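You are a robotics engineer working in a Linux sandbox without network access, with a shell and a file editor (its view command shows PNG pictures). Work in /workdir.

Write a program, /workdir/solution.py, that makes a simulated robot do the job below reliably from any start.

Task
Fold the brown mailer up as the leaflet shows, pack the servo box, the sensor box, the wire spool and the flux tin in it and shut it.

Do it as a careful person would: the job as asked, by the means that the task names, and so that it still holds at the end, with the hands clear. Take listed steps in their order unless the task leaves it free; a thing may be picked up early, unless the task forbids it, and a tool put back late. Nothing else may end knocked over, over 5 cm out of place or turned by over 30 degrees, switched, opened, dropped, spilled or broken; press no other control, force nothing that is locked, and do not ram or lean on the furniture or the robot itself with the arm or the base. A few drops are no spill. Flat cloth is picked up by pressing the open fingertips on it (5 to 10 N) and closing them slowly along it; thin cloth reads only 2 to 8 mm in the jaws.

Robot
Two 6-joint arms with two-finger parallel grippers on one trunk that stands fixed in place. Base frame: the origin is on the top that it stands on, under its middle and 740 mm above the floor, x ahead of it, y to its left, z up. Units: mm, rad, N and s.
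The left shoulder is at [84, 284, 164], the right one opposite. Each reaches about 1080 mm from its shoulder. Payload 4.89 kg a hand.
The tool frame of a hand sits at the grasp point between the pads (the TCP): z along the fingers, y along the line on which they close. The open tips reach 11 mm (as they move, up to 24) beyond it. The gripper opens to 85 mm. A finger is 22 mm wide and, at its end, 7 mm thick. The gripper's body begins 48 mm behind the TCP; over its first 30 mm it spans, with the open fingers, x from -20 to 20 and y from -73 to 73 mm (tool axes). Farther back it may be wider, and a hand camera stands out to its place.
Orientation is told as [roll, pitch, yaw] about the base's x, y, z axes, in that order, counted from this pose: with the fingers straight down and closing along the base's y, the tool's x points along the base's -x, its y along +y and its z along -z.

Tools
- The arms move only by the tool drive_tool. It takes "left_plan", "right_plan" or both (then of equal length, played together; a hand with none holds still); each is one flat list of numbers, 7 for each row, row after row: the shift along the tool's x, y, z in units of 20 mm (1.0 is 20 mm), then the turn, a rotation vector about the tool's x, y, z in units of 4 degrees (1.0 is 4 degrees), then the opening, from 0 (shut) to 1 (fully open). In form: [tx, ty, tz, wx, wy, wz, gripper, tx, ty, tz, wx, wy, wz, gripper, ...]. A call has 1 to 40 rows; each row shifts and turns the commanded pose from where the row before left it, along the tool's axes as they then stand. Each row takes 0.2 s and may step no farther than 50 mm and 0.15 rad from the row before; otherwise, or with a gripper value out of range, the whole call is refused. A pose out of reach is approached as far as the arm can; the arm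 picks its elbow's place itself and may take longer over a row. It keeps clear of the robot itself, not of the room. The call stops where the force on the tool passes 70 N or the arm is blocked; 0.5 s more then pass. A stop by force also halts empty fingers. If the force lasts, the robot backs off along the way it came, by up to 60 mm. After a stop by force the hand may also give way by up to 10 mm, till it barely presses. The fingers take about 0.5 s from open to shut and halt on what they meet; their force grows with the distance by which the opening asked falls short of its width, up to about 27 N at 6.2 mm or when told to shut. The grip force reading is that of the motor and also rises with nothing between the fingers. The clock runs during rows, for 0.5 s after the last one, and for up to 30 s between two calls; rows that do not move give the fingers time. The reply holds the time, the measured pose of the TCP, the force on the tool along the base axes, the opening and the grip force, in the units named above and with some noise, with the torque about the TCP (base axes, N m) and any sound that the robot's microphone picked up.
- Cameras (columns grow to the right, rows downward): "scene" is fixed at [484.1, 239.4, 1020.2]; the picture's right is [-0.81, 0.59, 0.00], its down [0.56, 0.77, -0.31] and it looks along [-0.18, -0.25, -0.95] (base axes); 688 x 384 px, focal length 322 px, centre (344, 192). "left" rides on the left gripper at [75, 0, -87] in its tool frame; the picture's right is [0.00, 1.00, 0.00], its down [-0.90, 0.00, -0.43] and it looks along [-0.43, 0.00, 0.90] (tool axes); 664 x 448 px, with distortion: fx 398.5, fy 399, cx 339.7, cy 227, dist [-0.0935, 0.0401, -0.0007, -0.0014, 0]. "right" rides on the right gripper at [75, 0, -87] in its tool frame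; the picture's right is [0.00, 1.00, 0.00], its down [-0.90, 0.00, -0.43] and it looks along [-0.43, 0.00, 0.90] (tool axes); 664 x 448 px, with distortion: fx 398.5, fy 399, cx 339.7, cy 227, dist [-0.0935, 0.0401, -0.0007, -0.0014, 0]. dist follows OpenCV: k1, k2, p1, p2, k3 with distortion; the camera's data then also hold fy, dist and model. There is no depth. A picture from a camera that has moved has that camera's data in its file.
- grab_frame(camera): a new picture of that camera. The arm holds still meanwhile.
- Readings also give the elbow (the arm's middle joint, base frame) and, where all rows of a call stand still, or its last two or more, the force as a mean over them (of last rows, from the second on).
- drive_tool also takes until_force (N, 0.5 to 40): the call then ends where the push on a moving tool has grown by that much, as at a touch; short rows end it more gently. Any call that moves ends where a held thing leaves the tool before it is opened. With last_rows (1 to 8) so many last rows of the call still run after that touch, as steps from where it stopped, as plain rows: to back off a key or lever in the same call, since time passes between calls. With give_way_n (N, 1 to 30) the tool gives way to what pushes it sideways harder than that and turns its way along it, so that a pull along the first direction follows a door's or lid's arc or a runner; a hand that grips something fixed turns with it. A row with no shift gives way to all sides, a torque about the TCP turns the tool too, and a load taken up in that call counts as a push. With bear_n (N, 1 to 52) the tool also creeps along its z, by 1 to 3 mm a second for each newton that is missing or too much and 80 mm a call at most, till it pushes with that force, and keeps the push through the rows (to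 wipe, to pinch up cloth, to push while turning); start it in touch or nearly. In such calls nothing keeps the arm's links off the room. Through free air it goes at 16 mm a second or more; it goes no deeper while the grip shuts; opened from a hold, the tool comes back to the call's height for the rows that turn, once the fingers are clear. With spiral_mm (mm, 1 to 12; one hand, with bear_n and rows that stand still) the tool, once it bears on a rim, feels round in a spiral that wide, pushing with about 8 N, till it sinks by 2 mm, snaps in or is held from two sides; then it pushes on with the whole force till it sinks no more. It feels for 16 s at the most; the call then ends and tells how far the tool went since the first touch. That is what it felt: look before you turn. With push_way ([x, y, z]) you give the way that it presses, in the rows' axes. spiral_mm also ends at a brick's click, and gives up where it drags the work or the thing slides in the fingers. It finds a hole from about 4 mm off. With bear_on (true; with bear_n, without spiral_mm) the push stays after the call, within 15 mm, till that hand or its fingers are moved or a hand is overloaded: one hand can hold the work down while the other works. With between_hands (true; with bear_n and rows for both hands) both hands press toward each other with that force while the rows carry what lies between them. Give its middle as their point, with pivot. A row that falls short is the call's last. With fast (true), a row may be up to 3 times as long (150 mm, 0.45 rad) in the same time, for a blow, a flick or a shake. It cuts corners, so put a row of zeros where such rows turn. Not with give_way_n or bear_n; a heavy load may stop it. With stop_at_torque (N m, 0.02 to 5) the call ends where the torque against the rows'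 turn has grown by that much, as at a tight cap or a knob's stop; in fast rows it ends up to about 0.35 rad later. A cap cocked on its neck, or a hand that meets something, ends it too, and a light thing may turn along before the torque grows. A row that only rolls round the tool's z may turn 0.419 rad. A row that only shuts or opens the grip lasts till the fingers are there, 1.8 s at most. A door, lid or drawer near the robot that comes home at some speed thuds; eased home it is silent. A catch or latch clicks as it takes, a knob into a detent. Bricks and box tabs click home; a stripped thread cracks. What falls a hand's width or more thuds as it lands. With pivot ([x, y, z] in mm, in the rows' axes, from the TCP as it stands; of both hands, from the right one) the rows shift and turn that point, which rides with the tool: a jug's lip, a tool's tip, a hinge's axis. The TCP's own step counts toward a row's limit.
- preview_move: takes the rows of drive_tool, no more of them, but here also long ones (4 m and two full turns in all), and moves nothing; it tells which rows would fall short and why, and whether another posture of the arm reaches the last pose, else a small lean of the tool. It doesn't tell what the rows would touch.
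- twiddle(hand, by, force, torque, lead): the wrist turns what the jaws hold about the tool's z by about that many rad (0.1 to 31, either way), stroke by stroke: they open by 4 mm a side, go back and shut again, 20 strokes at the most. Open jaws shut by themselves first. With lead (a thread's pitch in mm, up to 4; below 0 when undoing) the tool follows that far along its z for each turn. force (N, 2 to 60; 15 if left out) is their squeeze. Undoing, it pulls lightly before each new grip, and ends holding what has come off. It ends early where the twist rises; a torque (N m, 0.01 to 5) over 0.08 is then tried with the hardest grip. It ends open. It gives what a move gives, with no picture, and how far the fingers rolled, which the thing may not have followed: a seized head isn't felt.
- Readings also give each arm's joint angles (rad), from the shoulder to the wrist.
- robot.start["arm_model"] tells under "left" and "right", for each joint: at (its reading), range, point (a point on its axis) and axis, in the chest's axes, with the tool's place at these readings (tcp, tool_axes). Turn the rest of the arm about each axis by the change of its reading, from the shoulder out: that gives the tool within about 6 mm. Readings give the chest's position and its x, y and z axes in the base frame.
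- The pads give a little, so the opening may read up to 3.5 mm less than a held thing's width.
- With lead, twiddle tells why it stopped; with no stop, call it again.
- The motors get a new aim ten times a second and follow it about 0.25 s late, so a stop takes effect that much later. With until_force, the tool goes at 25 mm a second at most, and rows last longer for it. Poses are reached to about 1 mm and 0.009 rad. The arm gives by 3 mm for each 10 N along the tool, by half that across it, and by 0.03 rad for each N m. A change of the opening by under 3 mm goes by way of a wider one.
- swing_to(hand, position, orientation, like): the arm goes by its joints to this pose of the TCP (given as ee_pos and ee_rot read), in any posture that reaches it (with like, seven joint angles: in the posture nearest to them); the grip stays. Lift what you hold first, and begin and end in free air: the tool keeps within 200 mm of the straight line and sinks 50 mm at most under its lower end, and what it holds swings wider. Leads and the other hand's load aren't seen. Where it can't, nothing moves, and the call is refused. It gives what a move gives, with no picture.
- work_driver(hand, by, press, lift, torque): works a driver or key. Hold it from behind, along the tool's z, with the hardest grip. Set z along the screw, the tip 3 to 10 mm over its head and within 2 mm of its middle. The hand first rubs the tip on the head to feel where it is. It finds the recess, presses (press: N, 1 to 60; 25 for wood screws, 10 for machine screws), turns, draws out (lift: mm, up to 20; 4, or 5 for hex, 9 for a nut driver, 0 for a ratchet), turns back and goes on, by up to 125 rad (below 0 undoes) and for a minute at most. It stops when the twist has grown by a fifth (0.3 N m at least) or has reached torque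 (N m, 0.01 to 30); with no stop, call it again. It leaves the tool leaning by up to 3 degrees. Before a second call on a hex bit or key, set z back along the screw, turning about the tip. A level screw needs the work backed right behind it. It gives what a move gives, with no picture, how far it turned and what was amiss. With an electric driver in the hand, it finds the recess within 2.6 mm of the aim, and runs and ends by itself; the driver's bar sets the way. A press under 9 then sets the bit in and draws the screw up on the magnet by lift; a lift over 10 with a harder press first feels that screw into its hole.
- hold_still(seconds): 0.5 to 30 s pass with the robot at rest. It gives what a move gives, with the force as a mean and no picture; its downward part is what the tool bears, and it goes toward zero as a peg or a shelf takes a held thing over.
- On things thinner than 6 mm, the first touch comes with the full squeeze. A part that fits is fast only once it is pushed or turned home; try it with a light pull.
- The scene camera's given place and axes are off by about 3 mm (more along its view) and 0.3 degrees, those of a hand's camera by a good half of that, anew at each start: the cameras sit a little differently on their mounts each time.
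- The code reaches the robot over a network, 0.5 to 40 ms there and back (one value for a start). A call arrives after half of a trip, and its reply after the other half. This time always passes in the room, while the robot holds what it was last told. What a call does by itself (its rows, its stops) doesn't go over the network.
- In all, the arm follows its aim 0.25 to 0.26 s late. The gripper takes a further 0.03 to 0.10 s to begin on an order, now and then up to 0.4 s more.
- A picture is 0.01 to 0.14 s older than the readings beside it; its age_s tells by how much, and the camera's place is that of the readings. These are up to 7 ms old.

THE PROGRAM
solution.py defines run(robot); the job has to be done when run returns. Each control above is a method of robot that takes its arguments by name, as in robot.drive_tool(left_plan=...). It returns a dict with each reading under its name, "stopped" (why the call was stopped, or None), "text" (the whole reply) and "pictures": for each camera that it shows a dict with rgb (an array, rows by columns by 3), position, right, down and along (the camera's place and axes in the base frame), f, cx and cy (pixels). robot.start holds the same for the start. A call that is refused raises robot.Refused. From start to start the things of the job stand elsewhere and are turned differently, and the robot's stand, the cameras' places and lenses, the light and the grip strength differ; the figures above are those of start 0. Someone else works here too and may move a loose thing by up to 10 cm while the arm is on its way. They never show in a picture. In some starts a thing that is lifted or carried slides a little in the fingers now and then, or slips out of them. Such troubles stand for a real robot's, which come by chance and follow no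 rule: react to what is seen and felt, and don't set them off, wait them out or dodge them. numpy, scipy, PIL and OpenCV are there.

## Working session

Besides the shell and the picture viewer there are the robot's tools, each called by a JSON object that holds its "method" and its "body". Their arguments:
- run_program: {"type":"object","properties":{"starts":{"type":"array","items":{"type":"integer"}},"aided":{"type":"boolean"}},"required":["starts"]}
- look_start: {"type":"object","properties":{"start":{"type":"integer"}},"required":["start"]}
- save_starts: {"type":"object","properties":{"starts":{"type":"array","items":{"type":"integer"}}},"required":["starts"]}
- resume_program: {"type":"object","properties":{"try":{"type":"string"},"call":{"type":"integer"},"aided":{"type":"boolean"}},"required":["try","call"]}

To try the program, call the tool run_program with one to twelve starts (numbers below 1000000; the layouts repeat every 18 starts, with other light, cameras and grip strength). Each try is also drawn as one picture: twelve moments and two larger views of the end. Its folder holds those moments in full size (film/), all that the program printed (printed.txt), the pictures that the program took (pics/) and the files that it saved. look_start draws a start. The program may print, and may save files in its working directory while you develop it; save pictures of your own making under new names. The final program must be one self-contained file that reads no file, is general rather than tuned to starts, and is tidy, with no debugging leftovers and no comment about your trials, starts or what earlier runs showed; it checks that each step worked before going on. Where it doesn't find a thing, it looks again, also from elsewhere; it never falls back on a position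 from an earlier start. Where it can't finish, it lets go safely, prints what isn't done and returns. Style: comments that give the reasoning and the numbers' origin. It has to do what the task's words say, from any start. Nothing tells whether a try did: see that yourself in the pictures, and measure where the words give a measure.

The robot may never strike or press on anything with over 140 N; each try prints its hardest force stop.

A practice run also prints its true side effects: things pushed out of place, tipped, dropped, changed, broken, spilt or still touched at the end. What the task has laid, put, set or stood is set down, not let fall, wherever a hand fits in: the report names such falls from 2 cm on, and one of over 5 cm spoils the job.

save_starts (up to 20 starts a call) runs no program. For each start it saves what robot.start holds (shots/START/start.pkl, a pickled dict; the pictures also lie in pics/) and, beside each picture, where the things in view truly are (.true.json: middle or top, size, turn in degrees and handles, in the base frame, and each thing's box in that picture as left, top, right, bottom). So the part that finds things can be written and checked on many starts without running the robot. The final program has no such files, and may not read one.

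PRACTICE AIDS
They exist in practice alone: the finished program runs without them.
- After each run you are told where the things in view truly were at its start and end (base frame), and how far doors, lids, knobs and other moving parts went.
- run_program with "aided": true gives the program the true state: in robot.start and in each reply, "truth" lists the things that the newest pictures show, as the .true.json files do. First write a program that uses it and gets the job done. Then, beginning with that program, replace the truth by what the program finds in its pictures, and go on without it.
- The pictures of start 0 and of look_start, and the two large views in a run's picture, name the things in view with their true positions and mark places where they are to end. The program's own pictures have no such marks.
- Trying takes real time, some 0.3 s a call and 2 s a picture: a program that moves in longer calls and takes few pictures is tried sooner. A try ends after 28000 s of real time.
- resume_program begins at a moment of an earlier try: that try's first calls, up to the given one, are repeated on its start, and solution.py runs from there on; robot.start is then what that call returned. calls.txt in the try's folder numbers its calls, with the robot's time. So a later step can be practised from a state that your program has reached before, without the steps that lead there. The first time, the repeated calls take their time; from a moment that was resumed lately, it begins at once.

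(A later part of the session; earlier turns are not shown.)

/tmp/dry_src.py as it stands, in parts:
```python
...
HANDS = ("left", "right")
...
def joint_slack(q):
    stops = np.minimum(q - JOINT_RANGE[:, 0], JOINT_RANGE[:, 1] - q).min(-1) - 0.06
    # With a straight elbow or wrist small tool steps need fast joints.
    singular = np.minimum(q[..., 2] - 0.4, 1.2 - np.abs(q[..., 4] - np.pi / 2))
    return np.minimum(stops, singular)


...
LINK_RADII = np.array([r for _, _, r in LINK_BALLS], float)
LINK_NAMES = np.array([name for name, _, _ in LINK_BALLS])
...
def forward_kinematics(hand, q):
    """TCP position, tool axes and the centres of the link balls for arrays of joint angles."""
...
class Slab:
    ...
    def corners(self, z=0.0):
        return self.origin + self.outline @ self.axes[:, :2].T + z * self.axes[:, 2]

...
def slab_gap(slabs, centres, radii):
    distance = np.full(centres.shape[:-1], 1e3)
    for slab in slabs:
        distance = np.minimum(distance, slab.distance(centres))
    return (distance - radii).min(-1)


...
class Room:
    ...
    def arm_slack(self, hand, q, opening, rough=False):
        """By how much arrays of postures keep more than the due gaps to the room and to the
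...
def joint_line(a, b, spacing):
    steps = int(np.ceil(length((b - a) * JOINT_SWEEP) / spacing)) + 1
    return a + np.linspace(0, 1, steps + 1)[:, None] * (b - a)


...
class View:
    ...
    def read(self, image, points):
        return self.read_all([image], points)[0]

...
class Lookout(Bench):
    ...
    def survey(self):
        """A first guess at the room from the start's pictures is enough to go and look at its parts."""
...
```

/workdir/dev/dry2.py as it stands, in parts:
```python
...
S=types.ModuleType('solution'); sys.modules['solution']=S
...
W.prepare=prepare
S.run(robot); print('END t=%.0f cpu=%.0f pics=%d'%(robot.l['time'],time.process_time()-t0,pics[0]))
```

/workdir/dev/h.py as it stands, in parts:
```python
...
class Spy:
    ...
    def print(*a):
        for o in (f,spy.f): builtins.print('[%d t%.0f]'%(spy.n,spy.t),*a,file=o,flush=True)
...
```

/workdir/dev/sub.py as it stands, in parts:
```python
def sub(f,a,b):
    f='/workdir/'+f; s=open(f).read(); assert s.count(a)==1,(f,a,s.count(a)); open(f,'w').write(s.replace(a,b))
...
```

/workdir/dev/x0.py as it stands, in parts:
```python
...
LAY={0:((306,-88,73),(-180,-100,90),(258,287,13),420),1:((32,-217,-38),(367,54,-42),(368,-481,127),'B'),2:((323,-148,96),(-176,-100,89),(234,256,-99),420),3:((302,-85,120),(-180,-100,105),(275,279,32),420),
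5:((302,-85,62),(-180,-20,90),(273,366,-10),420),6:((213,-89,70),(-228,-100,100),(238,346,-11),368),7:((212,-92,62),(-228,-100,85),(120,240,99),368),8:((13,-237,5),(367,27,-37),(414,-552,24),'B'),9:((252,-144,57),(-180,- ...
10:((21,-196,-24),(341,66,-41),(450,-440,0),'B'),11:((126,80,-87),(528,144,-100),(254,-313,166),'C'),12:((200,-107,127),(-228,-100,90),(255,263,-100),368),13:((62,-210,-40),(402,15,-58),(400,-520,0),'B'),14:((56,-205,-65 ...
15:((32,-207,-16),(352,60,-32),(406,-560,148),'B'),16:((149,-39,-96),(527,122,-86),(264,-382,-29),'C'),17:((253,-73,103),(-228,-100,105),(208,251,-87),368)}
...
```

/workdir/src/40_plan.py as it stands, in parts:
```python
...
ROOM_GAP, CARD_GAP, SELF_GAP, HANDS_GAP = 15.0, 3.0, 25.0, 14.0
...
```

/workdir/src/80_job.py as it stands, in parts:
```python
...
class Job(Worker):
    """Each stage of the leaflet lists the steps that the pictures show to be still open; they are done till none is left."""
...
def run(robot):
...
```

```bash
cd /workdir; cat src/40_plan.py src/70_bench.py src/20_arm.py; head -30 /tmp/dry_3.txt
```

```text
# ---------------------------------------------------------------------------- keeping clear
# Gaps to be kept (mm). The robot stops an arm short of its own parts, so these need more
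# room than the contact alone would.
ROOM_GAP, CARD_GAP, SELF_GAP, HANDS_GAP = 15.0, 3.0, 25.0, 14.0

CEILING = 930.0  # the arms stay below the scene camera where it hangs over the table

# The camera mast between the arms: a foot and a bracket (balls), and a pole that leans backward.
MAST_FOOT = np.array([(0, 0, 20, 54), (0, 0, 60, 40), (-60, 0, 95, 32), (-20, 0, 95, 32), (25, 0, 95, 32)], float)
POLE_START, POLE_WAY, POLE_RADIUS = np.array([-12.0, 0, 110]), unit([-0.245, 0, 1]), 22.0
# The part of an arm that cannot make way for the other one.
SHOULDER = np.array([(*ARM_BASE[:2], 40, FOOT_RADIUS), (*ARM_BASE, 95)])


def mast_gap(centres, radii):
    offset = centres - POLE_START
    pole = length(offset - np.maximum(offset @ POLE_WAY, 0)[..., None] * POLE_WAY) - POLE_RADIUS - radii
    return np.minimum(pole.min(-1), ball_gap(centres, radii, MAST_FOOT[:, :3], MAST_FOOT[:, 3]))


def shoulder_block(points):
    """From 0 to 1: how far some points stand in the circle that a shoulder sweeps (216 mm wide of its axis,
    100 mm above the table). An arm cannot turn past them."""
    high = points[points[:, 2] > 85]
    nearest = np.hypot(high[:, 0] - ARM_BASE[0], np.abs(high[:, 1]) + ARM_BASE[1]).min(initial=np.inf)
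    return np.clip((240 - nearest) / 15, 0, 1)


class Room:
    """The table top, the walls, and the things that stand on the table, all as slabs."""

    def __init__(self, table, walls, things):
        self.table, self.walls, self.things = table, walls, things

    def on_table(self, points):
        """How far points lie inside the table's edges."""
        return (self.table.offsets - ((points - self.table.origin) @ self.table.axes[:, :2]) @ self.table.normals.T).min(-1)

    def card_slack(self, points):
        """By how much arrays of the mailer's rim points keep more than the due gap to what stands about.
        Flat card passes under the feet of the mast and the arms."""
        radii = np.full(points.shape[-2], ROOM_GAP * 0.8)
        slack = slab_gap(self.walls + self.things, points, radii)
        raised = points.reshape(-1, len(radii), 3)[0, :, 2] > 2 * CARD
        if not raised.any():
            return slack
        points, radii = points[..., raised, :], radii[raised]
        feet = np.hypot(points[..., 0] - ARM_BASE[0], np.abs(points[..., 1]) + ARM_BASE[1]) - FOOT_RADIUS - radii
        return np.minimum.reduce([slack, feet.min(-1), mast_gap(points, radii)])

    def arm_slack(self, hand, q, opening, rough=False):
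        """By how much arrays of postures keep more than the due gaps to the room and to the
        arm's own links (mm); also their balls, those of the gripper first."""
        p, R, links = forward_kinematics(hand, q)
        grip, grip_radii = place_gripper(p, R, opening, rough)
        balls, radii = np.concatenate([grip, links], -2), np.r_[grip_radii, LINK_RADII]
        none = np.zeros(len(grip_radii), bool)
        moving, low, far = ~np.r_[none, FIXED_LINKS], np.r_[none, LOW_LINKS], np.r_[~none, WRIST_LINKS]
        moving_balls, moving_radii = balls[..., moving, :], radii[moving]
        slack = np.minimum.reduce([
            slab_gap(self.walls, moving_balls, moving_radii) - ROOM_GAP,
            slab_gap(self.things, moving_balls, moving_radii) - ROOM_GAP / 2,
            (moving_balls[..., 2] - moving_radii)[..., 4 if rough else PAD_BALLS:].min(-1) - CARD_GAP,
            mast_gap(moving_balls, moving_radii) - ROOM_GAP,
            ball_gap(moving_balls, moving_radii, SHOULDER[:, :3] * MIRROR[OTHER[hand]], SHOULDER[:, 3]) - SELF_GAP,
            ball_gap(balls[..., far, :], radii[far], balls[..., low, :], radii[low]) - SELF_GAP,
            CEILING - (moving_balls[..., 2] + moving_radii).max(-1),
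            100 * joint_slack(q)])
        return slack, balls, radii

    def pose_slack(self, hand, p, R, opening, rough=False):
        q, reach = inverse_kinematics(hand, p, R)
        slack, balls, radii = self.arm_slack(hand, q, opening, rough)
        return np.minimum(slack, 100 * reach), q, balls, radii


# Roughly how far (mm) the outermost part moves when each joint turns by 1 rad.
JOINT_SWEEP = np.array([700.0, 750, 550, 300, 260, 110])


def joint_line(a, b, spacing):
    steps = int(np.ceil(length((b - a) * JOINT_SWEEP) / spacing)) + 1
    return a + np.linspace(0, 1, steps + 1)[:, None] * (b - a)


class Route:
    """The search for postures from start to goal, joined by straight lines in joint space, along which slack_of stays positive."""

    def __init__(self, hand, start, goal, slack_of):
        self.hand, self.ends, self.slack_of = hand, np.array([start, goal]), slack_of
        self.end_slack, self.rng = np.minimum(slack_of(self.ends) - 1, 0), np.random.default_rng(0)

    def free(self, q):
        """An end that is in a tight spot may be left or entered as long as it gets no tighter."""
        near = length((q[..., None, :] - self.ends) * JOINT_SWEEP) < 150
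        return self.slack_of(q) >= (near * self.end_slack).min(-1)

    def clear(self, a, b):
        line = joint_line(a, b, 14)
        return self.free(line[::6]).all() and self.free(line).all()

    def near_postures(self, count, spread):
        """Random postures above and beside the straight way."""
        rng, (start, goal) = self.rng, self.ends
        p, R, _ = forward_kinematics(self.hand, start + rng.uniform(-0.3, 1.3, (count, 1)).clip(0, 1) * (goal - start))
        p = p + rng.normal(size=(count, 3)) * 60 * spread + EZ * rng.uniform(0, 200, (count, 1))
        R = Rotation.from_rotvec(rng.normal(size=(count, 3)) * 0.15 * spread).as_matrix() @ R
        q, reach = inverse_kinematics(self.hand, p, R)
        return q[reach > 0]

    def far_postures(self, count):
        """Random postures of any stretch, with the hand more or less downward."""
        low, high = self.ends.min(0) - [0.7, 0, 0, 0, 0, 1.5], self.ends.max(0) + [0.7, 0, 0, 0, 0, 1.5]
        low[1:5], high[1:5] = [-1.3, 0.5, -1.0, 0.7], [0.9, 2.7, 1.0, 2.45]
        q = self.rng.uniform(low, high, (count, 6))
        q[:, 3] += q[:, 1] + q[:, 2]
        return q[joint_slack(q) > 0]

    def by_stopovers(self):
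        """A lazy road map: the shortest chain of stopovers is tried, and its blocked legs are struck out."""
        q = self.near_postures(120, 1.0)
        nodes, tried = np.vstack([self.ends, q[self.slack_of(q) > 5]]), set()
        cost = length((nodes[:, None] - nodes) * JOINT_SWEEP) + 60
        for _ in range(120):
            before = dijkstra(cost, indices=1, return_predecessors=True)[1]
            if before[0] < 0:
                break
            chain = [0]
            while chain[-1] != 1:
                chain.append(before[chain[-1]])
            for i, j in zip(chain, chain[1:]):
                if (i, j) not in tried and not self.clear(nodes[i], nodes[j]):
                    cost[i, j] = cost[j, i] = 0
                    break
                tried.add((i, j))
            else:
                return list(nodes[chain])
        return None

    def by_trees(self):
        """A tree of paths grows from each end toward random postures, till the two can be joined."""
        def nearest(tree, q):
            distances = length((q[:, None] - np.array([path[-1] for path in tree])) * JOINT_SWEEP)
            return [tree[i] for i in distances.argmin(1)], distances.min(1)

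        trees = [[end] for end in self.ends[:1]], [[end] for end in self.ends[1:]]
        for side in (0, 1) * 25:
            aims = np.vstack([self.near_postures(20, 2.0), self.far_postures(25)])
            paths, distances = nearest(trees[side], aims)
            tips = np.array([path[-1] for path in paths])
            lines = tips[:, None] + np.arange(1, 21)[:, None] * ((aims - tips) * 14 / distances[:, None])[:, None]
            steps = np.cumprod(self.free(lines), axis=1).sum(1)
            grown = [path + [line[count - 2]] for path, line, count in zip(paths, lines, steps) if count > 3]
            trees[side].extend(grown)
            others, distances = nearest(trees[1 - side], np.array([path[-1] for path in grown]).reshape(-1, 6))
            for i in np.argsort(distances)[:8]:
                if self.clear(grown[i][-1], others[i][-1]):
                    return self.straightened((grown[i] + others[i][::-1])[::1 - 2 * side])
        return None

    def straightened(self, path):
        if len(path) < 3:
            return path
        last = next((k for k in range(len(path) - 1, 1, -1) if self.clear(path[0], path[k])), 1)
        return path[:1] + self.straightened(path[last:])


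def find_path(hand, start, goal, slack_of, detours=True):
    route = Route(hand, start, goal, slack_of)
    if route.clear(start, goal):
        return [start, goal]
    return (route.by_stopovers() or route.by_trees()) if detours else None

# ---------------------------------------------------------------------------- getting about
LOAD_RADIUS = np.array([42.0])  # round the middle of the pads, enough for any of the things to pack


class Bench:
    """The robot at its table: gets the hands about."""

    def __init__(self, robot):
        self.arms = Arms(robot)
        self.room = self.mailer = self.holding = None

    def slack_function(self, hand, opening, alone=False):
        other = self.arms.balls(OTHER[hand])
        other = [part[-len(LINK_RADII):][FIXED_LINKS] for part in other] if alone else other
        card = list(self.mailer.slabs().values()) if self.mailer else []

        def slack_of(q):
            slack, balls, radii = self.room.arm_slack(hand, q, opening)
            moving = np.r_[np.ones(len(radii) - len(LINK_RADII), bool), ~FIXED_LINKS]
            if self.arms.carrying == hand:
                load = balls[..., :PAD_BALLS, :].mean(-2, keepdims=True)
                slack = np.minimum(slack, slab_gap(card + self.room.things, load, LOAD_RADIUS))
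            return np.minimum.reduce([slack, ball_gap(balls, radii, *other) - HANDS_GAP - 6,
                                      slab_gap(card, balls[..., moving, :], radii[moving]) - 12])
        return slack_of

    def path_to(self, hand, p, R, opening, alone=False, detours=True):
        goal, reach = inverse_kinematics(hand, p, R)
        slack_of = self.slack_function(hand, max(opening, self.arms.opening[hand]), alone)
        if reach < 0 or slack_of(goal) < -12:
            return None
        return find_path(hand, self.arms.joints(hand), goal, slack_of, detours)

    def travel(self, hand, p, R, opening):
        """Take a hand through free air to a pose; the other arm makes way if need be."""
        path = self.path_to(hand, p, R, opening)
        if path is None and not self.holding:
            wanted = self.path_to(hand, p, R, opening, alone=True)
            if wanted:
                line = np.vstack([joint_line(a, b, 90) for a, b in zip(wanted, wanted[1:])])
                self.park(OTHER[hand], self.room.arm_slack(hand, line, opening, rough=True)[1:])
                path = self.path_to(hand, p, R, opening)
        if path is None:
            raise Trouble(f"the {hand} arm has no free way")
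        self.arms.follow(hand, path, opening, rest=2)

    def park(self, hand, *keep_off):
        """Take an arm to the nearest posture that is well clear of some sets of balls."""
        arms = self.arms
        now, opening = arms.joints(hand), arms.opening[hand]
        balls = np.vstack([np.column_stack([b.reshape(-1, 3), np.resize(r, b.size // 3)]) for b, r in keep_off])
        balls = np.vstack([balls, balls + [0, 0, 70, 0]])  # an arm that hangs just over the other one boxes it in
        balls = balls[np.unique(np.round(balls / 25), axis=0, return_index=True)[1]]

        def gap_at(q):
            own, radii = self.room.arm_slack(hand, q, opening, rough=True)[1:]
            moving = length(own - ARM_BASE * MIRROR[hand] * [1, 1, 0.5]) > 125
            return ball_gap(own[moving], radii[moving], balls[:, :3], balls[:, 3])

        if gap_at(now) > 45:
            return
        p, R = arms.aim[hand]
        rng = np.random.default_rng(1)
        upright = tool_axes(np.degrees(np.arctan2(R[1, 0], R[0, 0])))
        p = p + rng.normal(size=(300, 3)) * [200, 200, 0] + EZ * rng.uniform(0, 350, (300, 1))
        q, reach = inverse_kinematics(hand, p, np.array([R, upright] * 150))
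        slack_of = self.slack_function(hand, opening)
        q = q[(reach > 0.05) & (slack_of(q) > 3)]
        gap = np.array([gap_at(posture) for posture in q])
        cost = length((q - now) * JOINT_SWEEP) + 8 * np.maximum(80 - gap, 0) + 15 * np.maximum(20 - slack_of(q), 0)
        for i in [i for i in np.argsort(cost) if gap[i] > HANDS_GAP + 15][:6]:
            path = find_path(hand, now, q[i], slack_of)
            if path:
                return arms.follow(hand, path)
        raise Trouble(f"the {hand} arm cannot make way")

    def clear_away(self, hand, *keep_off):
        """Park an arm; if the other one has it boxed in, that one draws back first."""
        try:
            self.park(hand, *keep_off)
        except Trouble:
            balls, radii = self.arms.balls(hand)
            self.park(OTHER[hand], (balls, radii + 90))
            self.park(hand, *keep_off)

    def swept(self, hand, move):
        return self.room.pose_slack(hand, *self.mailer.to_base(move.p, move.R), move.opening)[2:]


# ---------------------------------------------------------------------------- the arms
# Link lengths and joint ranges are those of robot.start["arm_model"]. The left arm is
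# the right one's mirror image, so the formulas are written for the right one.
ARM_BASE = np.array([60.0, -420.0, 164.0])
UPPER_ARM, FOREARM, SIDE_STEP, WRIST_STEP, WRIST_TO_TCP = 425.0, 392.0, 134.0, 100.0, 242.0
JOINT_RANGE = np.array([[-2.967, 2.967], [-1.658, 1.954], [0.035, 2.862],
                        [-1.151, 4.764], [-2.967, 2.967], [-3.054, 3.054]])
MIRROR = {"right": np.ones(3), "left": np.array([1.0, -1.0, 1.0])}
FULL_OPENING, FOOT_RADIUS = 85.0, 75.0


def _arm_plane(q1):
    zero = np.zeros_like(q1)
    return (np.stack([np.cos(q1), np.sin(q1), zero], -1),
            np.stack([-np.sin(q1), np.cos(q1), zero], -1))


def _dot(a, b):
    return np.einsum("...i,...i", a, b)


def inverse_kinematics(hand, p, R):
    """Joint angles (elbow up) for arrays of TCP poses, and the slack that is left to the
    nearest joint stop or stretched posture (rad; below 0 if the pose is out of reach)."""
    m = MIRROR[hand]
    x, z = R[..., 0] * m, R[..., 2] * m
    w = p * m - WRIST_TO_TCP * z - ARM_BASE
    radius = np.hypot(w[..., 0], w[..., 1])
    q1 = np.arctan2(w[..., 1], w[..., 0]) - np.arcsin(SIDE_STEP / np.maximum(radius, 140))
    out, side = _arm_plane(q1)
    q5 = np.arccos(np.clip(_dot(z, side), -1, 1))
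    pitch = np.arctan2(-_dot(z, out), -z[..., 2])
    step = out * np.cos(pitch)[..., None] - EZ * np.sin(pitch)[..., None]
    q6 = np.arctan2(_dot(x, np.cross(step, z)), -_dot(x, step))
    a, b = _dot(w - WRIST_STEP * step, out), (w - WRIST_STEP * step)[..., 2]
    cos3 = (a * a + b * b - UPPER_ARM ** 2 - FOREARM ** 2) / (2 * UPPER_ARM * FOREARM)
    q3 = np.arccos(np.clip(cos3, -1, 1))
    q2 = np.arctan2(a, b) - np.arctan2(FOREARM * np.sin(q3), UPPER_ARM + FOREARM * np.cos(q3))
    q = np.stack([q1, q2, q3, q2 + q3 - pitch, q5, q6], -1)
    return q, np.minimum(joint_slack(q), (radius - 175) / 100)


def joint_slack(q):
    stops = np.minimum(q - JOINT_RANGE[:, 0], JOINT_RANGE[:, 1] - q).min(-1) - 0.06
    # With a straight elbow or wrist small tool steps need fast joints.
    singular = np.minimum(q[..., 2] - 0.4, 1.2 - np.abs(q[..., 4] - np.pi / 2))
    return np.minimum(stops, singular)


# The links are wrapped in balls: (link, place along it from 0 to 1, radius).
LINK_BALLS = ([("foot", t, 72) for t in (0.15, 0.55, 1)] + [("shoulder", t, 64) for t in (0.5, 1.1)]
              + [("upper", t, 52) for t in np.linspace(0.15, 0.85, 6)]
              + [("elbow", t, 60) for t in (-0.1, 0.45, 0.9)]
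              + [("fore", t, 42) for t in np.linspace(0.15, 0.87, 7)]
              + [("wrist1", t, 45) for t in (-0.12, 0.45, 1)]
              + [("wrist2", t, 45) for t in (-0.25, 0.4, 1)]
              + [("flange", t, 44) for t in (-0.15, 0.5)])
LINK_RADII = np.array([r for _, _, r in LINK_BALLS], float)
LINK_NAMES = np.array([name for name, _, _ in LINK_BALLS])
LINK_ENDS = {"foot": (0, 1), "shoulder": (1, 2), "upper": (2, 3), "elbow": (3, 4), "fore": (4, 5),
             "wrist1": (5, 6), "wrist2": (6, 7), "flange": (7, 8)}
LINK_WEIGHTS = np.array([(1 - t) * np.eye(9)[LINK_ENDS[name][0]] + t * np.eye(9)[LINK_ENDS[name][1]]
                         for name, t, _ in LINK_BALLS])
LOW_LINKS = np.isin(LINK_NAMES, ("foot", "shoulder", "upper"))
FIXED_LINKS = LINK_NAMES == "foot"
WRIST_LINKS = np.isin(LINK_NAMES, ("wrist1", "wrist2", "flange"))


def forward_kinematics(hand, q):
    """TCP position, tool axes and the centres of the link balls for arrays of joint angles."""
    q1, q2, q3, q4, q5, q6 = (q[..., i, None] for i in range(6))
    out, side = _arm_plane(q[..., 0])
    pitch = q2 + q3 - q4
    step = out * np.cos(pitch) - EZ * np.sin(pitch)
    z = side * np.cos(q5) - (out * np.sin(pitch) + EZ * np.cos(pitch)) * np.sin(q5)
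    x = np.cross(step, z) * np.sin(q6) - step * np.cos(q6)
    base = ARM_BASE + 0 * out
    shoulder = base + 138 * side
    upper_end = shoulder + UPPER_ARM * (out * np.sin(q2) + EZ * np.cos(q2))
    elbow = upper_end - 131 * side
    wrist1 = elbow + FOREARM * (out * np.sin(q2 + q3) + EZ * np.cos(q2 + q3))
    wrist2 = wrist1 + 127 * side
    wrist3 = wrist2 + WRIST_STEP * step
    balls = LINK_WEIGHTS @ np.stack([base * [1, 1, 0], base, shoulder, upper_end, elbow, wrist1, wrist2, wrist3,
                                     wrist3 + 100 * z], -2)
    m = MIRROR[hand]
    x, z, p = x * m, z * m, (wrist3 + WRIST_TO_TCP * z) * m
    return p, np.stack([x, np.cross(z, x), z], -1), balls * m


def tip_reach(opening):
    """How far the fingertips stand beyond the TCP: they swing on links 57 mm long, from
    11 mm when open to 24 mm when shut."""
    return 10.9 + (np.sqrt(57.15 ** 2 - (opening / 2 - 4.9) ** 2) - 43.04) * 0.942


PAD_BALLS = 12  # the first balls of the gripper are its pads, which are meant to touch things


@functools.lru_cache(64)
def gripper_balls(opening):
    """Centres (tool axes) and radii of balls that wrap the gripper and its camera."""
    y, e = opening / 2, tip_reach(opening)
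    swing = 0.8 * (1 - opening / FULL_OPENING)
    knuckle = np.array([0, 30.6 + 31.5 * np.cos(swing), -84 + 28 * np.sin(swing), 14])
    heel = np.array([0, y + 24, e - 58, 13])
    finger = [(x, y + dy, e - back, r) for dy, back, r in ((3, 4.5, 4.5), (7, 15, 7), (7, 30, 8))
              for x in (r - 11, 11 - r)]
    finger += [(0, y + 15, e - 47, 13.5), heel, (heel + knuckle) / 2, knuckle]
    finger += [(x, (y + 21) / 2, (e - 122) / 2, 12) for x in (-8, 8)] + [(0, 22, -84, 20)]
    balls = [(x, s * across, z, r) for x, across, z, r in finger for s in (-1, 1)]
    balls += [(0, 0, -68, 18), (0, 0, -120, 41), (0, 0, -160, 42), (-40, 0, -92, 21), (-40, 0, -112, 21),
              (80, 0, -92, 23), (52, 0, -112, 15)]
    balls = np.array(balls, float)
    return balls[:, :3], balls[:, 3]


@functools.lru_cache(64)
def rough_gripper_balls(opening):
    """A few bigger balls, for first siftings."""
    y = opening / 2
    balls = np.array([(0, s * across, z, r) for s in (-1, 1) for across, z, r in ((y + 5, -8, 13), (y / 2 + 32, -58, 20))]
                     + [(0, 0, -115, 43), (0, 0, -160, 42), (-38, 0, -102, 23), (80, 0, -92, 23)], float)
    return balls[:, :3], balls[:, 3]


def place_gripper(p, R, opening, rough=False):
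    centres, radii = (rough_gripper_balls if rough else gripper_balls)(opening)
    return p[..., None, :] + centres @ np.swapaxes(R, -1, -2), radii


def ball_gap(a, ra, b, rb):
    """Least gap between two sets of balls (their leading dimensions broadcast)."""
    # One product gives all the squared distances: (a, a.a, 1) times (-2b, 1, b.b).
    left, right = np.ones(a.shape[:-1] + (5,), np.float32), np.ones(b.shape[:-2] + (5, b.shape[-2]), np.float32)
    left[..., :3], left[..., 3] = a, _dot(a, a)
    right[..., :3, :], right[..., 4, :] = -2 * np.swapaxes(b, -1, -2), _dot(b, b)
    gaps = (left.reshape(-1, 5) @ right).reshape(a.shape[:-1] + rb.shape) if b.ndim == 2 else left @ right
    gaps = np.sqrt(np.abs(gaps, out=gaps), out=gaps).reshape(gaps.shape[:-2] + (len(ra) * len(rb),))
    gaps -= (ra[:, None] + rb).astype(np.float32).ravel()
    return gaps.min(-1).astype(float)

      trees right [[ 40.4   6.9  84.9  91.9  90.   40.4]
 [122.4 -41.4  93.7  73.7 103.1 -60.1]] [-39.1   0. ] None 2.8s
   t=41 cpu=5 -0.6/-0.0 left start the front wall
   t=56 cpu=6 -0.3/-1.1 left fold the front wall
   t=80 cpu=6 -3.3/-1.4 right       trees left  [0. 0.] 4 0.1s
      trees right [[ 21.5  -0.2  90.7  90.5  90.  -38.5]
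 [ 80.  -17.2 142.6 106.6 105.2  52.5]] [0. 0.] None 3.6s
(the right arm has no free way)
   t=95 cpu=11 -1.8/-1.4 right       trees right [[ 21.5  -0.2  90.7  90.5  90.  -38.5]
 [ 80.  -17.2 142.6 106.6 105.2  52.5]] [0. 0.] None 3.9s
(the right arm has no free way)
   t=110 cpu=16 0.3/-1.4 right       trees right [[  21.5   -0.2   90.7   90.5   90.   -38.5]
 [  80.   -17.2  142.6  106.6  105.2 -127.5]] [0. 0.] None 3.3s
(the right arm has no free way)
   slide left clamp [302. -85. 120.] [274. -29. 195.] 6
   t=140 cpu=22 7.6/-1.4 right start the tuck flap
   t=162 cpu=23 -2.3/-0.0 right raise the back wall
   t=200 cpu=24 -0.6/-0.4 right fold the back wall
   t=243 cpu=25 -2.1/-1.5 right fold the left back ear
   t=283 cpu=27 -1.9/-1.8 right fold the left front ear
   slide left clamp [ 274.  -29. -165.] [ 246. -169.    0.] 14
   t=321 cpu=30 -3.2/-1.5 left fold the right back ear
   t=375 cpu=30 -2.8/-1.8 left fold the right front ear
   t=415 cpu=31 0.4/-0.5 left raise the right side
   t=438 cpu=32 -6.7/-4.4 right roll the right side in
   slide left clamp [ 246. -169.    0.] [302. -57. 105.] 8
   t=523 cpu=36 0.0/0.0 right raise the left side
   t=563 cpu=37 -3.5/-3.4 right roll the left side in
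pack the servo box
   brought out [269. 204.  36.] [336.4  99.   -0.2] Grasp(merit=np.float64(0.16943337864234498), hand='left', grip=(90, -15, 52), opening=72)
```

```bash
cd /workdir; cat > /tmp/c.py <<'E'
import sys
sys.argv=['x','3']
src=open('/workdir/dev/dry2.py').read()
src=src[:src.index('S.run(robot)')]
exec(src)
job=S.Job(robot); job.survey()
print(S.LAY[3]); print('table',job.room.table.origin,job.room.table.axes[0])
for w in job.room.walls: print('wall',w.corners().round(0).min(0),w.corners().round(0).max(0))
for w in job.room.things: print('thing',w.corners().round(0).min(0),w.corners().round(0).max(0))
for t in job.things: print(t.name,t.place)
a=np.radians([11.6,-16.3,110,85.2,66.4,-20.2]); b=np.radians([67.9,36.6,72.5,109.1,90,-24.1])
for q in S.joint_line(a,b,60):
    sl,balls,r=job.room.arm_slack('right',q,70.)
    n=len(r)-len(S.LINK_RADII)
    gw=[S.slab_gap(job.room.walls,balls[i:i+1],r[i:i+1]) for i in range(len(r))]; gt=[S.slab_gap(job.room.things,balls[i:i+1],r[i:i+1]) for i in range(len(r))]
    nm=lambda i: 'grip' if i<n else S.LINK_NAMES[i-n]
    print(np.degrees(q),round(float(sl),1),nm(np.argmin(gw)),round(float(min(gw))),nm(np.argmin(gt)),round(float(min(gt))))
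E
python3 /tmp/c.py; cat src/54_room.py
```

```text
      trees right [[ 40.4   6.9  84.9  91.9  90.   40.4]
 [122.4 -41.4  93.7  73.7 103.1 -60.1]] [-39.1   0. ] None 6.8s
((302, -85, 120), (-180, -100, 105), (275, 279, 32), 420)
table [ -5. -70.   0.] [-1. -0.  0.]
wall [-1405. -3070.   950.] [-430. 2930.  950.]
wall [-3005.   530.   950.] [2995. 1530.  950.]
wall [ -430. -3070.  1364.] [-198.  530. 1364.]
wall [ 350.  480. 1108.] [2995.  530. 1108.]
wall [ -430. -3070.     5.] [ 420. -770.    5.]
thing [-308. -324.    0.] [-32. 130. 268.]
thing [131. 127.  13.] [419. 431.  13.]
servo box [269. 204.  36.]
sensor box [284. 349.  26.]
wire spool [345. 252.  32.]
flux tin [208. 301.  52.]
[ 11.6 -16.3 110.   85.2  66.4 -20.2] 64.5 elbow 131 shoulder 72
[ 14.6 -13.5 108.   86.5  67.6 -20.4] 57.8 elbow 135 shoulder 65
[ 17.5 -10.7 106.1  87.7  68.9 -20.6] 51.3 elbow 141 shoulder 59
[ 20.5  -7.9 104.1  89.   70.1 -20.8] 44.7 elbow 147 shoulder 52
[ 23.5  -5.2 102.1  90.2  71.4 -21. ] 38.3 elbow 155 shoulder 46
[ 26.4  -2.4 100.1  91.5  72.6 -21.2] 31.9 elbow 164 shoulder 39
[ 29.4   0.4  98.2  92.7  73.9 -21.4] 25.7 elbow 173 shoulder 33
[ 32.3   3.2  96.2  94.   75.1 -21.6] 19.7 elbow 182 shoulder 27
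[ 35.3   6.   94.2  95.3  76.3 -21.8] 14.0 elbow 190 shoulder 21
[ 38.3   8.8  92.2  96.5  77.6 -22. ] 8.7 elbow 199 shoulder 16
[ 41.2  11.5  90.3  97.8  78.8 -22.3] 3.8 elbow 207 shoulder 11
[ 44.2  14.3  88.3  99.   80.1 -22.5] -0.5 elbow 214 shoulder 7
[ 47.2  17.1  86.3 100.3  81.3 -22.7] -4.0 elbow 221 shoulder 4
[ 50.1  19.9  84.3 101.6  82.5 -22.9] -6.6 elbow 227 shoulder 1
[ 53.1  22.7  82.4 102.8  83.8 -23.1] -8.1 elbow 232 shoulder -1
[ 56.   25.5  80.4 104.1  85.  -23.3] -8.6 grip 214 shoulder -1
[ 59.   28.2  78.4 105.3  86.3 -23.5] -7.8 grip 188 shoulder 0
[ 62.   31.   76.4 106.6  87.5 -23.7] -5.9 grip 163 shoulder 2
[ 64.9  33.8  74.5 107.8  88.8 -23.9] -2.9 grip 140 shoulder 5
[ 67.9  36.6  72.5 109.1  90.  -24.1] 1.1 grip 122 shoulder 9

# ---------------------------------------------------------------------------- finding the room
# Sizes as measured in the pictures.
TABLE = np.array([850.0, 1200.0])
BOARD, BOARD_TOP = np.array([190.0, 240.0]), 8.0
LEAFLET_WIDTH, LEAFLET_FOOT, LEAFLET_SLOPE = 420.0, 96.0, np.array([0, 170.0, 265.0])
MAP_REACH = 1250.0


def top_view(views, evidence, cell, height=0.0):
    """The views' mean evidence on a level plane, as a square map round the base frame's origin (rows along x)."""
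    steps = np.arange(-MAP_REACH, MAP_REACH + cell / 2, cell)
    points = np.stack([*np.meshgrid(steps, steps, indexing="ij"), np.full((len(steps),) * 2, height)], -1)
    total = sum(view.read(evidence(view) * view.free, points) for view in views)
    return total / np.maximum(sum(view.read(view.free, points) for view in views), 1)


def best_place(evidence, cell, outlines, yaws, border=0.0):
    """The (x, y, yaw) at which some outlines gather most evidence on a map while a border round
    them gathers least, and the mean evidence that they gather there."""
    half = int((max(length(np.asarray(o)).max() for o in outlines) + border) / cell) + 2
    rows, columns = [np.flatnonzero((evidence > 0.3).any(axis)) for axis in (1, 0)]
    if not len(rows):
        return np.zeros(3), 0.0
    corner = np.maximum([rows[0] - half, columns[0] - half], 0)
    evidence, best = evidence[corner[0]:rows[-1] + half, corner[1]:columns[-1] + half].astype(np.float32), (-np.inf,)
    for yaw in yaws:
        shape = np.zeros((2 * half + 1,) * 2, np.float32)
        for outline in outlines:
            corners = (np.asarray(outline) @ turn(EZ, yaw)[:2, :2].T / cell + half)[:, ::-1]
            cv2.fillConvexPoly(shape, np.round(16 * corners).astype(np.int32), 1, shift=4)
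        around = cv2.dilate(shape, np.ones((2 * int(border / cell) + 1,) * 2)) - shape
        scores = cv2.filter2D(evidence, -1, shape - 0.7 * around, borderType=cv2.BORDER_CONSTANT) / shape.sum()
        best = max(best, (scores.max(), yaw, np.unravel_index(scores.argmax(), scores.shape)))
    return np.array([*((corner + best[2]) * cell - MAP_REACH), best[1]]), best[0]


def climb(score, start, steps, rounds=4):
    """A local maximum of a function of arrays of places, by grids that get finer."""
    offsets = np.array(sorted(itertools.product((-1, 0, 1), repeat=len(start)), key=np.count_nonzero))
    place, steps = np.array(start, float), np.array(steps, float)
    for _ in range(40):
        scores = score(place + offsets * steps)
        place = place + offsets[scores.argmax()] * steps
        if scores.argmax() == 0:
            steps, rounds = steps / 2, rounds - 1
            if not rounds:
                break
    return place, scores.max()


def centred(size):
    return rectangle(-size[0] / 2, size[0] / 2, -size[1] / 2, size[1] / 2)


def find_table(views):
    # What is neither green nor brown may still lie on the table, so it counts for less.
    evidence = top_view(views, lambda v: v.green + 0.4 * v.brown - 0.5 * (1 - v.green - v.brown), 10.0)
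    yaw = best_place(evidence, 10.0, [centred(TABLE)], range(0, 180, 4))[0][2]
    place = best_place(evidence, 10.0, [centred(TABLE)], yaw + np.arange(-3, 3.1, 0.5))[0]
    return Slab(place * [1, 1, 0], turn(EZ, place[2]), centred(TABLE), 0.0)


def leaflet_slab(place):
    axes = turn(EZ, place[2])
    up = axes @ unit(LEAFLET_SLOPE)
    return Slab(place * [1, 1, 0] - LEAFLET_FOOT * axes[:, 1], np.column_stack([axes[:, 0], up, np.cross(axes[:, 0], up)]),
                rectangle(-LEAFLET_WIDTH / 2, LEAFLET_WIDTH / 2, 0, length(LEAFLET_SLOPE)), 5.0)


def find_leaflet(views, table):
    """The leaflet leans back on its stand. It has to hide the table wherever that looks white, and nowhere where it looks green."""
    maps = []
    for view in views:
        rays = view.rays(4)
        on_table = view.enlarged(table.distance(view.eye + rays * (view.eye[2] / np.maximum(-rays[..., 2:], 1e-3))) < 1)
        green = view.green * view.free > 0.5
        table_light = np.median(view.light[green]) if green.sum() > 2000 else np.median(view.light) - 0.6
        white = (1 - view.green - view.brown) * ramp(view.light - table_light, 0.2, 0.45)
        maps.append(cv2.GaussianBlur(((white * on_table - 1.5 * view.green) * view.free).astype(np.float32), (0, 0), 3))

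    def score(places, count):
        across, up = np.meshgrid(*[(np.arange(n) + 0.5) / n for n in (count + count // 3, count)])
        face = np.outer(across.ravel() - 0.5, EX) * LEAFLET_WIDTH + np.outer(up.ravel(), LEAFLET_SLOPE) - LEAFLET_FOOT * EY
        points, axes = placed(places, face)
        normals, total = axes @ unit(np.cross(EX, LEAFLET_SLOPE)), 0
        for view, image in zip(views, maps):
            # Each point stands for as much of the table as its piece of the leaflet hides.
            rays = points - view.eye
            area = np.abs(_dot(rays, normals[:, None])) / length(rays) * np.minimum(view.eye[2] / np.maximum(-rays[..., 2], 1), 2) ** 2
            total = total + (view.read(image, points) * area).mean(1)
        return total

    spots = [table.at(x, y)[:2] for x in np.arange(-330, 331, 44) for y in np.arange(-400, 401, 50)]
    facing = np.degrees(np.arctan2(*table.axes[1::-1, 0])) + 90
    places = np.array([(*spot, facing + side + off) for spot in spots for side in (0, 180) for off in range(-45, 46, 15)])
    starts = places[np.argsort(-score(places, 6))[:4]]
    return max((climb(lambda p: score(p, 18), start, (20, 20, 6)) for start in starts), key=lambda found: found[1])


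def brown_map(views, table, height):
    def evidence(view):
        return view.brown - view.green - 0.3 * (1 - view.green - view.brown)
    steps = np.arange(-MAP_REACH, MAP_REACH + 2.5, 5.0)
    near = table.distance(np.stack([*np.meshgrid(steps, steps, indexing="ij"), np.zeros((len(steps),) * 2)], -1)) < 150
    return top_view(views, evidence, 5.0, height) * near


def find_blank(views, table):
    outlines = [panel[3] for panel in PANELS.values()]
    return best_place(brown_map(views, table, CARD), 5.0, outlines, range(0, 360, 5), 15.0)


def find_board(views, table, mailer):
    for slab in mailer.slabs().values():
        views = [view.without(slab.corners()) for view in views]
    return best_place(brown_map(views, table, BOARD_TOP), 5.0, [centred(BOARD)], range(0, 180, 4), 15.0)


# The table stands in a corner. The building's parts as blocks, measured in the pictures from the table's middle:
# the ranges toward the wall behind the leaflet, toward the wall at the packing board's end, and upward.
BUILDING = {"back wall": ((425, 1400), (-3000, 3000), (-100, 2000)),
            "side wall": ((-3000, 3000), (600, 1600), (-100, 2000)),
            "shelf": ((193, 425), (-3000, 600), (728, 2000)),
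            "window": ((-3000, -355), (550, 600), (215, 2000)),
            "next table's load": ((-425, 425), (-3000, -700), (-100, 110))}


def walls_by(table, leaflet, board):
    signs = np.sign(_dot(table.axes.T[:2], np.array([heading(leaflet[2] + 90), board * [1, 1, 0] - table.origin])))
    return [Slab(table.origin + np.mean(z) * EZ, table.axes, rectangle(*x, *y) * signs, np.ptp(z) / 2) for x, y, z in BUILDING.values()]
```

View /workdir/shots/3/pics/000_scene.png

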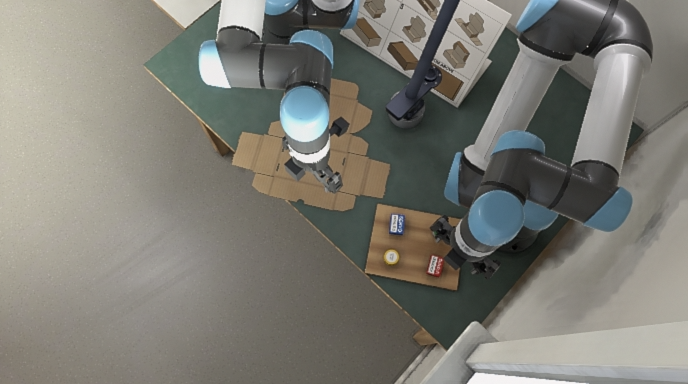

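```bash
cd /workdir; cat > /tmp/e.py <<'E'
from dev.sub import *
sub('src/40_plan.py','''        self.table, self.walls, self.things = table, walls, things

''','''        self.table, self.walls, self.things = table, walls, things
        self.turn_limit = {hand: self._turn_limit(hand) for hand in HANDS}

    def _turn_limit(self, hand):
        """The angle at which an arm that turns inward would meet something with its shoulder. It cannot get beyond."""
        q, shoulder = np.outer(np.arange(0, 3.1, 0.03), np.eye(6)[0]), LINK_NAMES == "shoulder"
        gaps = slab_gap(self.things, forward_kinematics(hand, q)[2][:, shoulder], LINK_RADII[shoulder])
        return q[gaps < ROOM_GAP / 2, 0].min(initial=np.inf)

''')
sub('src/40_plan.py','''            100 * joint_slack(q)])''','''            np.where(q[..., 0] > self.turn_limit[hand], 200 * (self.turn_limit[hand] - q[..., 0]), np.inf),
            100 * joint_slack(q)])''')
E
cat dev/sub.py; PYTHONPATH=/workdir python3 /tmp/e.py; grep -n "^HANDS" src/*.py; cat src/72_look.py
```

```text
def sub(f,a,b):
    f='/workdir/'+f; s=open(f).read(); assert s.count(a)==1,(f,a,s.count(a)); open(f,'w').write(s.replace(a,b))
def between(f,a,b,new):
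    f='/workdir/'+f; s=open(f).read(); assert s.count(a)==1,(f,a,s.count(a)); i=s.index(a); j=s.index(b,i+1) if b else len(s); open(f,'w').write(s[:i]+new+s[j:])
src/10_math.py:17:HANDS = ("left", "right")

# ---------------------------------------------------------------------------- looking
CAMERA_PLACE, CAMERA_AXES = np.array([75.0, 0, -87]), unit([[0, 1, 0], [-0.9, 0, -0.43], [-0.43, 0, 0.9]])
CAMERA_FIELD = np.array([0.78, 0.53])  # tangents of half a picture's width and height
GAZE = unit([-0.23, 0, 0.97])  # the middle of what the fingers leave free of the picture, in tool axes
VIEW_TOOLS = np.array([tool_axes(side, lean, side + aside) for side in range(0, 360, 30)
                       for lean, aside in ((0, 0), (18, 0), (35, 0), (-15, 0), (25, 90), (25, -90))])
LOAD_CORNERS = np.array(list(itertools.product((-26, 26), (-31, 31), (0, 32))))  # round a thing in the fingers, in tool axes
SEEN, HINTED = 0.42, 0.2  # scores of a thing that is plainly seen, and of a trace that is worth a closer look


class Lookout(Bench):
    """Keeps track of the room, the mailer and the things to pack."""

    def __init__(self, robot):
        super().__init__(robot)
        self.mounts = {camera: np.zeros(6) for camera in CAMERA_SLOTS}
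        self.things, self.leaflet, self.board = things_to_pack(), None, None
        self.doubted = False  # whether a glance has led to a second look since the last step

    def view(self, camera, picture=None):
        balls, radii = zip(*[self.arms.balls(hand) for hand in HANDS])
        return View(picture or self.arms.picture(camera), np.vstack(balls), np.concatenate(radii), camera).corrected(self.mounts[camera])

    def of_mailer(self, view):
        """The board and the leaflet's drawings are as brown as the mailer, and the things hide parts of it."""
        hulls = [self.leaflet.corners(), self.board.corners(BOARD_TOP / 2)]
        for thing in self.things:
            if thing.packed:
                thing.place = self.spot_for(thing)
            if thing.place is not None:
                slab = thing.slab().grown(5)
                hulls.append(np.vstack([slab.corners(slab.half), slab.corners(-slab.half)]))
        if self.arms.carrying:
            p, R = self.arms.pose(self.arms.carrying)
            hulls.append(p + LOAD_CORNERS @ R.T)
        return functools.reduce(View.without, hulls, view)

    def spot_for(self, thing):
        return self.mailer.place + self.mailer.axes @ [*thing.spot, 0]

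    def view_from_best(self, target, distances, doubt, hands=HANDS):
        """Take a free hand to a viewpoint, and a picture from there. doubt(hand, eye, axes, shown) is what
        a viewpoint would leave open, where shown(points) tells which of some points it sees."""
        arms, R = self.arms, np.tile(VIEW_TOOLS, (len(distances), 1, 1))
        eyes = target - np.repeat(distances, len(VIEW_TOOLS))[:, None] * (R @ GAZE)
        p, options, rated = eyes - R @ CAMERA_PLACE, [], []
        for hand in hands:
            if not self.holding or self.holding[0] != hand:
                q, reach = inverse_kinematics(hand, p, R)
                some = np.flatnonzero(reach > 0)
                costs = (length((q[some] - arms.joints(hand)) * JOINT_SWEEP) / 600
                         - comfort(self.slack_function(hand, arms.opening[hand])(q[some]) - 5))
                options += [(cost, hand, i, q[i]) for cost, i in zip(costs, some) if np.isfinite(cost)]
        for cost, hand, i, q in sorted(options, key=lambda option: option[0])[:90]:
            if len(rated) > 9 and cost > min(rated)[0]:
                break
            own, other = self.room.arm_slack(hand, q, arms.opening[hand])[1:], arms.balls(OTHER[hand])
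            balls, radii = np.vstack([own[0], other[0], MAST_BALLS[:, :3]]), np.r_[own[1], other[1], MAST_BALLS[:, 3]]
            axes = CAMERA_AXES @ R[i].T

            def shown(points):
                rays = unit(points - eyes[i])
                framed = (np.abs(rays @ axes[:2].T) < (rays @ axes[2])[:, None] * CAMERA_FIELD).all(1)
                return framed & ~hidden(eyes[i], rays, balls, radii + 5)
            rated.append((cost + doubt(hand, eyes[i], axes, shown), hand, i))
        for detours, count in ((False, 10), (True, 3)):
            for _, hand, i in sorted(rated)[:count]:
                path = self.path_to(hand, p[i], R[i], arms.opening[hand], detours=detours)
                if path:
                    arms.follow(hand, path, rest=2)
                    return self.view(hand)
        raise Trouble("no hand gets to where it could look")

    def view_points(self, points, distances, facing=EZ):
        return self.view_from_best(points.mean(0), distances, lambda hand, eye, axes, shown: 12 * (1 - shown(points).mean())
                                   + 4 * (1 - unit(eye - points.mean(0)) @ facing))

    def view_mailer(self, state, information, wanted, distances=(300, 380), hands=HANDS):
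        """A view from where the standard deviations of a state would come closest to the wanted ones."""
        rims = Rims(state)
        weights = 0.3 + np.minimum(length(rims.motions[3:]).T @ (1 / wanted[3:SHAPE]), 1)

        def doubt(hand, eye, axes, shown):
            visible = shown(rims.points)
            return ((sigmas(information + rims.promise(hand, eye, axes, visible)) / wanted) ** 2).sum() + 3 * (1 - visible.mean())
        return self.of_mailer(self.view_from_best(weights @ rims.points / weights.sum(), distances, doubt, hands))

    def find_room(self, views, margin):
        """Returns whether all was plainly seen. The leaflet and the board are taken so much bigger than they are."""
        table = find_table(views)
        leaflet, leaflet_score = find_leaflet(views, table)
        self.leaflet = leaflet_slab(leaflet)
        views = [view.without(self.leaflet.corners()) for view in views]
        blank, blank_score = find_blank(views, table)
        self.mailer = Mailer(*blank)
        board, board_score = find_board(views, table, self.mailer)
        self.board = Slab([*board[:2], BOARD_TOP / 2], turn(EZ, board[2]), centred(BOARD), BOARD_TOP / 2)
        loaded_board = Slab([*board[:2], 13], self.board.axes, centred(BOARD), 14)
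        self.room = Room(table, walls_by(table, leaflet, board), [self.leaflet.grown(margin), loaded_board.grown(margin / 4)])
        return min(leaflet_score, blank_score, board_score) > 0.25

    def survey(self):
        """A first guess at the room from the start's pictures is enough to go and look at its parts."""
        views = [self.view(camera, picture) for camera, picture in self.arms.robot.start["pictures"].items()]
        self.find_room(views, 40)
        for distances in ((450, 550), (350, 620), (400, 500)):
            for points, facing in ((self.board.corners(), EZ), (self.leaflet.corners(), self.leaflet.axes[:, 2]),
                                   (self.mailer.origin + rim_points(FLAT) @ self.mailer.axes.T, EZ)):
                with contextlib.suppress(Trouble):
                    views.append(self.view_points(np.vstack([points, points.mean(0)]), distances, facing))
            views.append(self.view("scene"))
            if self.find_room(views, 0):
                break
            self.find_room(views, 40)
            views = views[-8:]
        else:
            raise Trouble("the blank, the board or the leaflet was not found")
        self.calibrate()
        for view in views:
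            self.note_things(view)

    def calibrate(self):
        """The flat blank, seen from several sides, tells how the hands' cameras sit on their mounts."""
        state, views = state_of(self.mailer), []
        spread, wanted = spreads(30, 0.01, 0.65), spreads(1.0, np.inf, 0.16)
        wanted[CAMERA_SLOTS["scene"]] = np.inf
        fit = Fit(state, np.diag(spread ** -2.0), spread, 1.0)
        for hand in HANDS:
            with contextlib.suppress(Trouble):
                self.clear_away(OTHER[hand], (self.mailer.origin + np.outer([100, 250, 400], EZ), np.full(3, 170.0)))
            for _ in range(3):
                with contextlib.suppress(Trouble):
                    view = self.view_mailer(state, fit.information, wanted, (240, 360), [hand])
                    alone = self.judge([view], [state], {}, spreads(15, 0.01))
                    if alone.match < 0.7:
                        continue
                    # Pictures from before someone moved the blank are of no use any more.
                    views = views * bool(length((alone.state - state)[:3] * [1, 1, 3]) < 14) + [view]
                    state[:3] = alone.state[:3] if len(views) == 1 else state[:3]
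                    fit = refined(views, state, state, spread, (8, 6, 4, 2.5, 2, 2))
                    state[:3], self.mailer = fit.state[:3], self.mailer.moved(*fit.state[:3])
        if not views:
            raise Trouble("the blank cannot be made out")
        self.mounts.update({hand: fit.state[CAMERA_SLOTS[hand]] for hand in HANDS})

    def judge(self, views, guesses, limits, spread):
        fit = fitted(views, guesses, limits, spread)
        if borne_out(views, fit, 0.8):
            return fit
        return refitted(views, views + [self.of_mailer(self.view("scene"))], fit, guesses, limits, spread)

    def adopt(self, state):
        mailer = mailer_of(state)
        self.mailer = mailer.folded({name: 90.0 for name in held_fast(mailer.folds)})

    def look(self, outcomes=({},), limits=None, place=4.0):
        """See what became of the mailer. Outcomes are likely changes of its folds, the likeliest first;
        limits are the ranges of the creases that may have changed, the one that matters most first."""
        limits, guesses = limits or {}, [state_of(self.mailer.folded(changes)) for changes in outcomes]
        self.adopt(guesses[0])
        spread, views = spreads(place, 2.0, special={name: 12 for name in limits}), []
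        wanted = spreads(0.9, np.inf, np.inf, {name: 5 if i else 2 for i, name in enumerate(limits)})
        wanted[CAMERA_SLOTS["scene"]] = np.inf
        fit = Fit(guesses[0], np.diag(spread ** -2.0), spread, 0.0)
        for _ in range(3):
            views.append(self.view_mailer(fit.state, fit.information, wanted))
            fit = self.judge(views, guesses, limits, spread)
            self.adopt(fit.state)
            if fit.match > 0.75 and (fit.sigma < 2.6 * wanted).all():
                return
        if fit.match < 0.55:
            raise Trouble("the mailer cannot be made out")

    def glance(self, hand):
        """Check and sharpen what is known of the mailer, from where a hand is about to go in. Such a picture may
        show little of it, so one that does not fit is followed up by a proper look, but only once."""
        view = self.view(hand)
        views = [self.of_mailer(view)]
        fit = fitted(views, [state_of(self.mailer)], {}, spreads(2.2, 2.0))
        if borne_out(views, fit, 0.62):
            self.adopt(fit.state)
        elif not self.doubted:
            self.doubted = True
            raise Surprise("the mailer does not look as it did")
        return view

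    def support(self, point):
        """The height of what a thing at this point would stand on; None off the table."""
        if (np.abs(self.mailer.from_base(point)[:2]) < [SIDE_X, WALL_Y]).all():
            return CARD
        if self.board.distance(point * [1, 1, 0] + EZ) < 3:
            return BOARD_TOP
        return 0.0 if self.room.on_table(point) > 0 else None

    def note_things(self, view, things=None, enough=SEEN):
        """Take over the places of those things that a view shows, and return them. Off the board they are obstacles of their own."""
        view, found = view.without(self.leaflet.corners()), []
        for thing in things or self.things:
            score, place, foot = thing.sought(view, self.support)
            if score > enough:
                if thing.place is not None:  # a box looks the same when turned by half, a round thing always
                    place[2] = thing.place[2] + (0 if thing.round else wrap(place[2] - thing.place[2], 180))
                thing.place, thing.foot = place, foot
                found.append(thing)
        self.room.things[2:] = [thing.slab() for thing in self.things if thing.place is not None and not thing.foot]
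        return found

    def search(self, thing):
        """Look for a thing: where it was, wherever the scene camera has a trace of it, and then all over the table."""
        def targets():
            if thing.place is not None:
                yield thing.slab().origin, 110
            yield self.board.origin, 150
            yield self.mailer.origin, 120
            if self.note_things(self.view("scene"), [thing], HINTED):
                yield thing.slab().origin, 60
            spots = [self.room.table.at(x, y) for x in (-280, 0, 280) for y in (-450, -150, 150, 450)]
            yield from [(spot, 170) for spot in sorted(spots, key=lambda spot: length(spot - self.board.origin))]

        for middle, radius in targets():
            with contextlib.suppress(Trouble):
                points = middle + np.vstack([ring(radius, 0, 8), ring(radius / 3, 0, 8)])
                view = self.view_points(points, (330, 420))
                if thing in self.note_things(view, [other for other in self.things if other is thing or not other.packed]):
                    return
        raise Trouble(f"the {thing.name} was not found")
```

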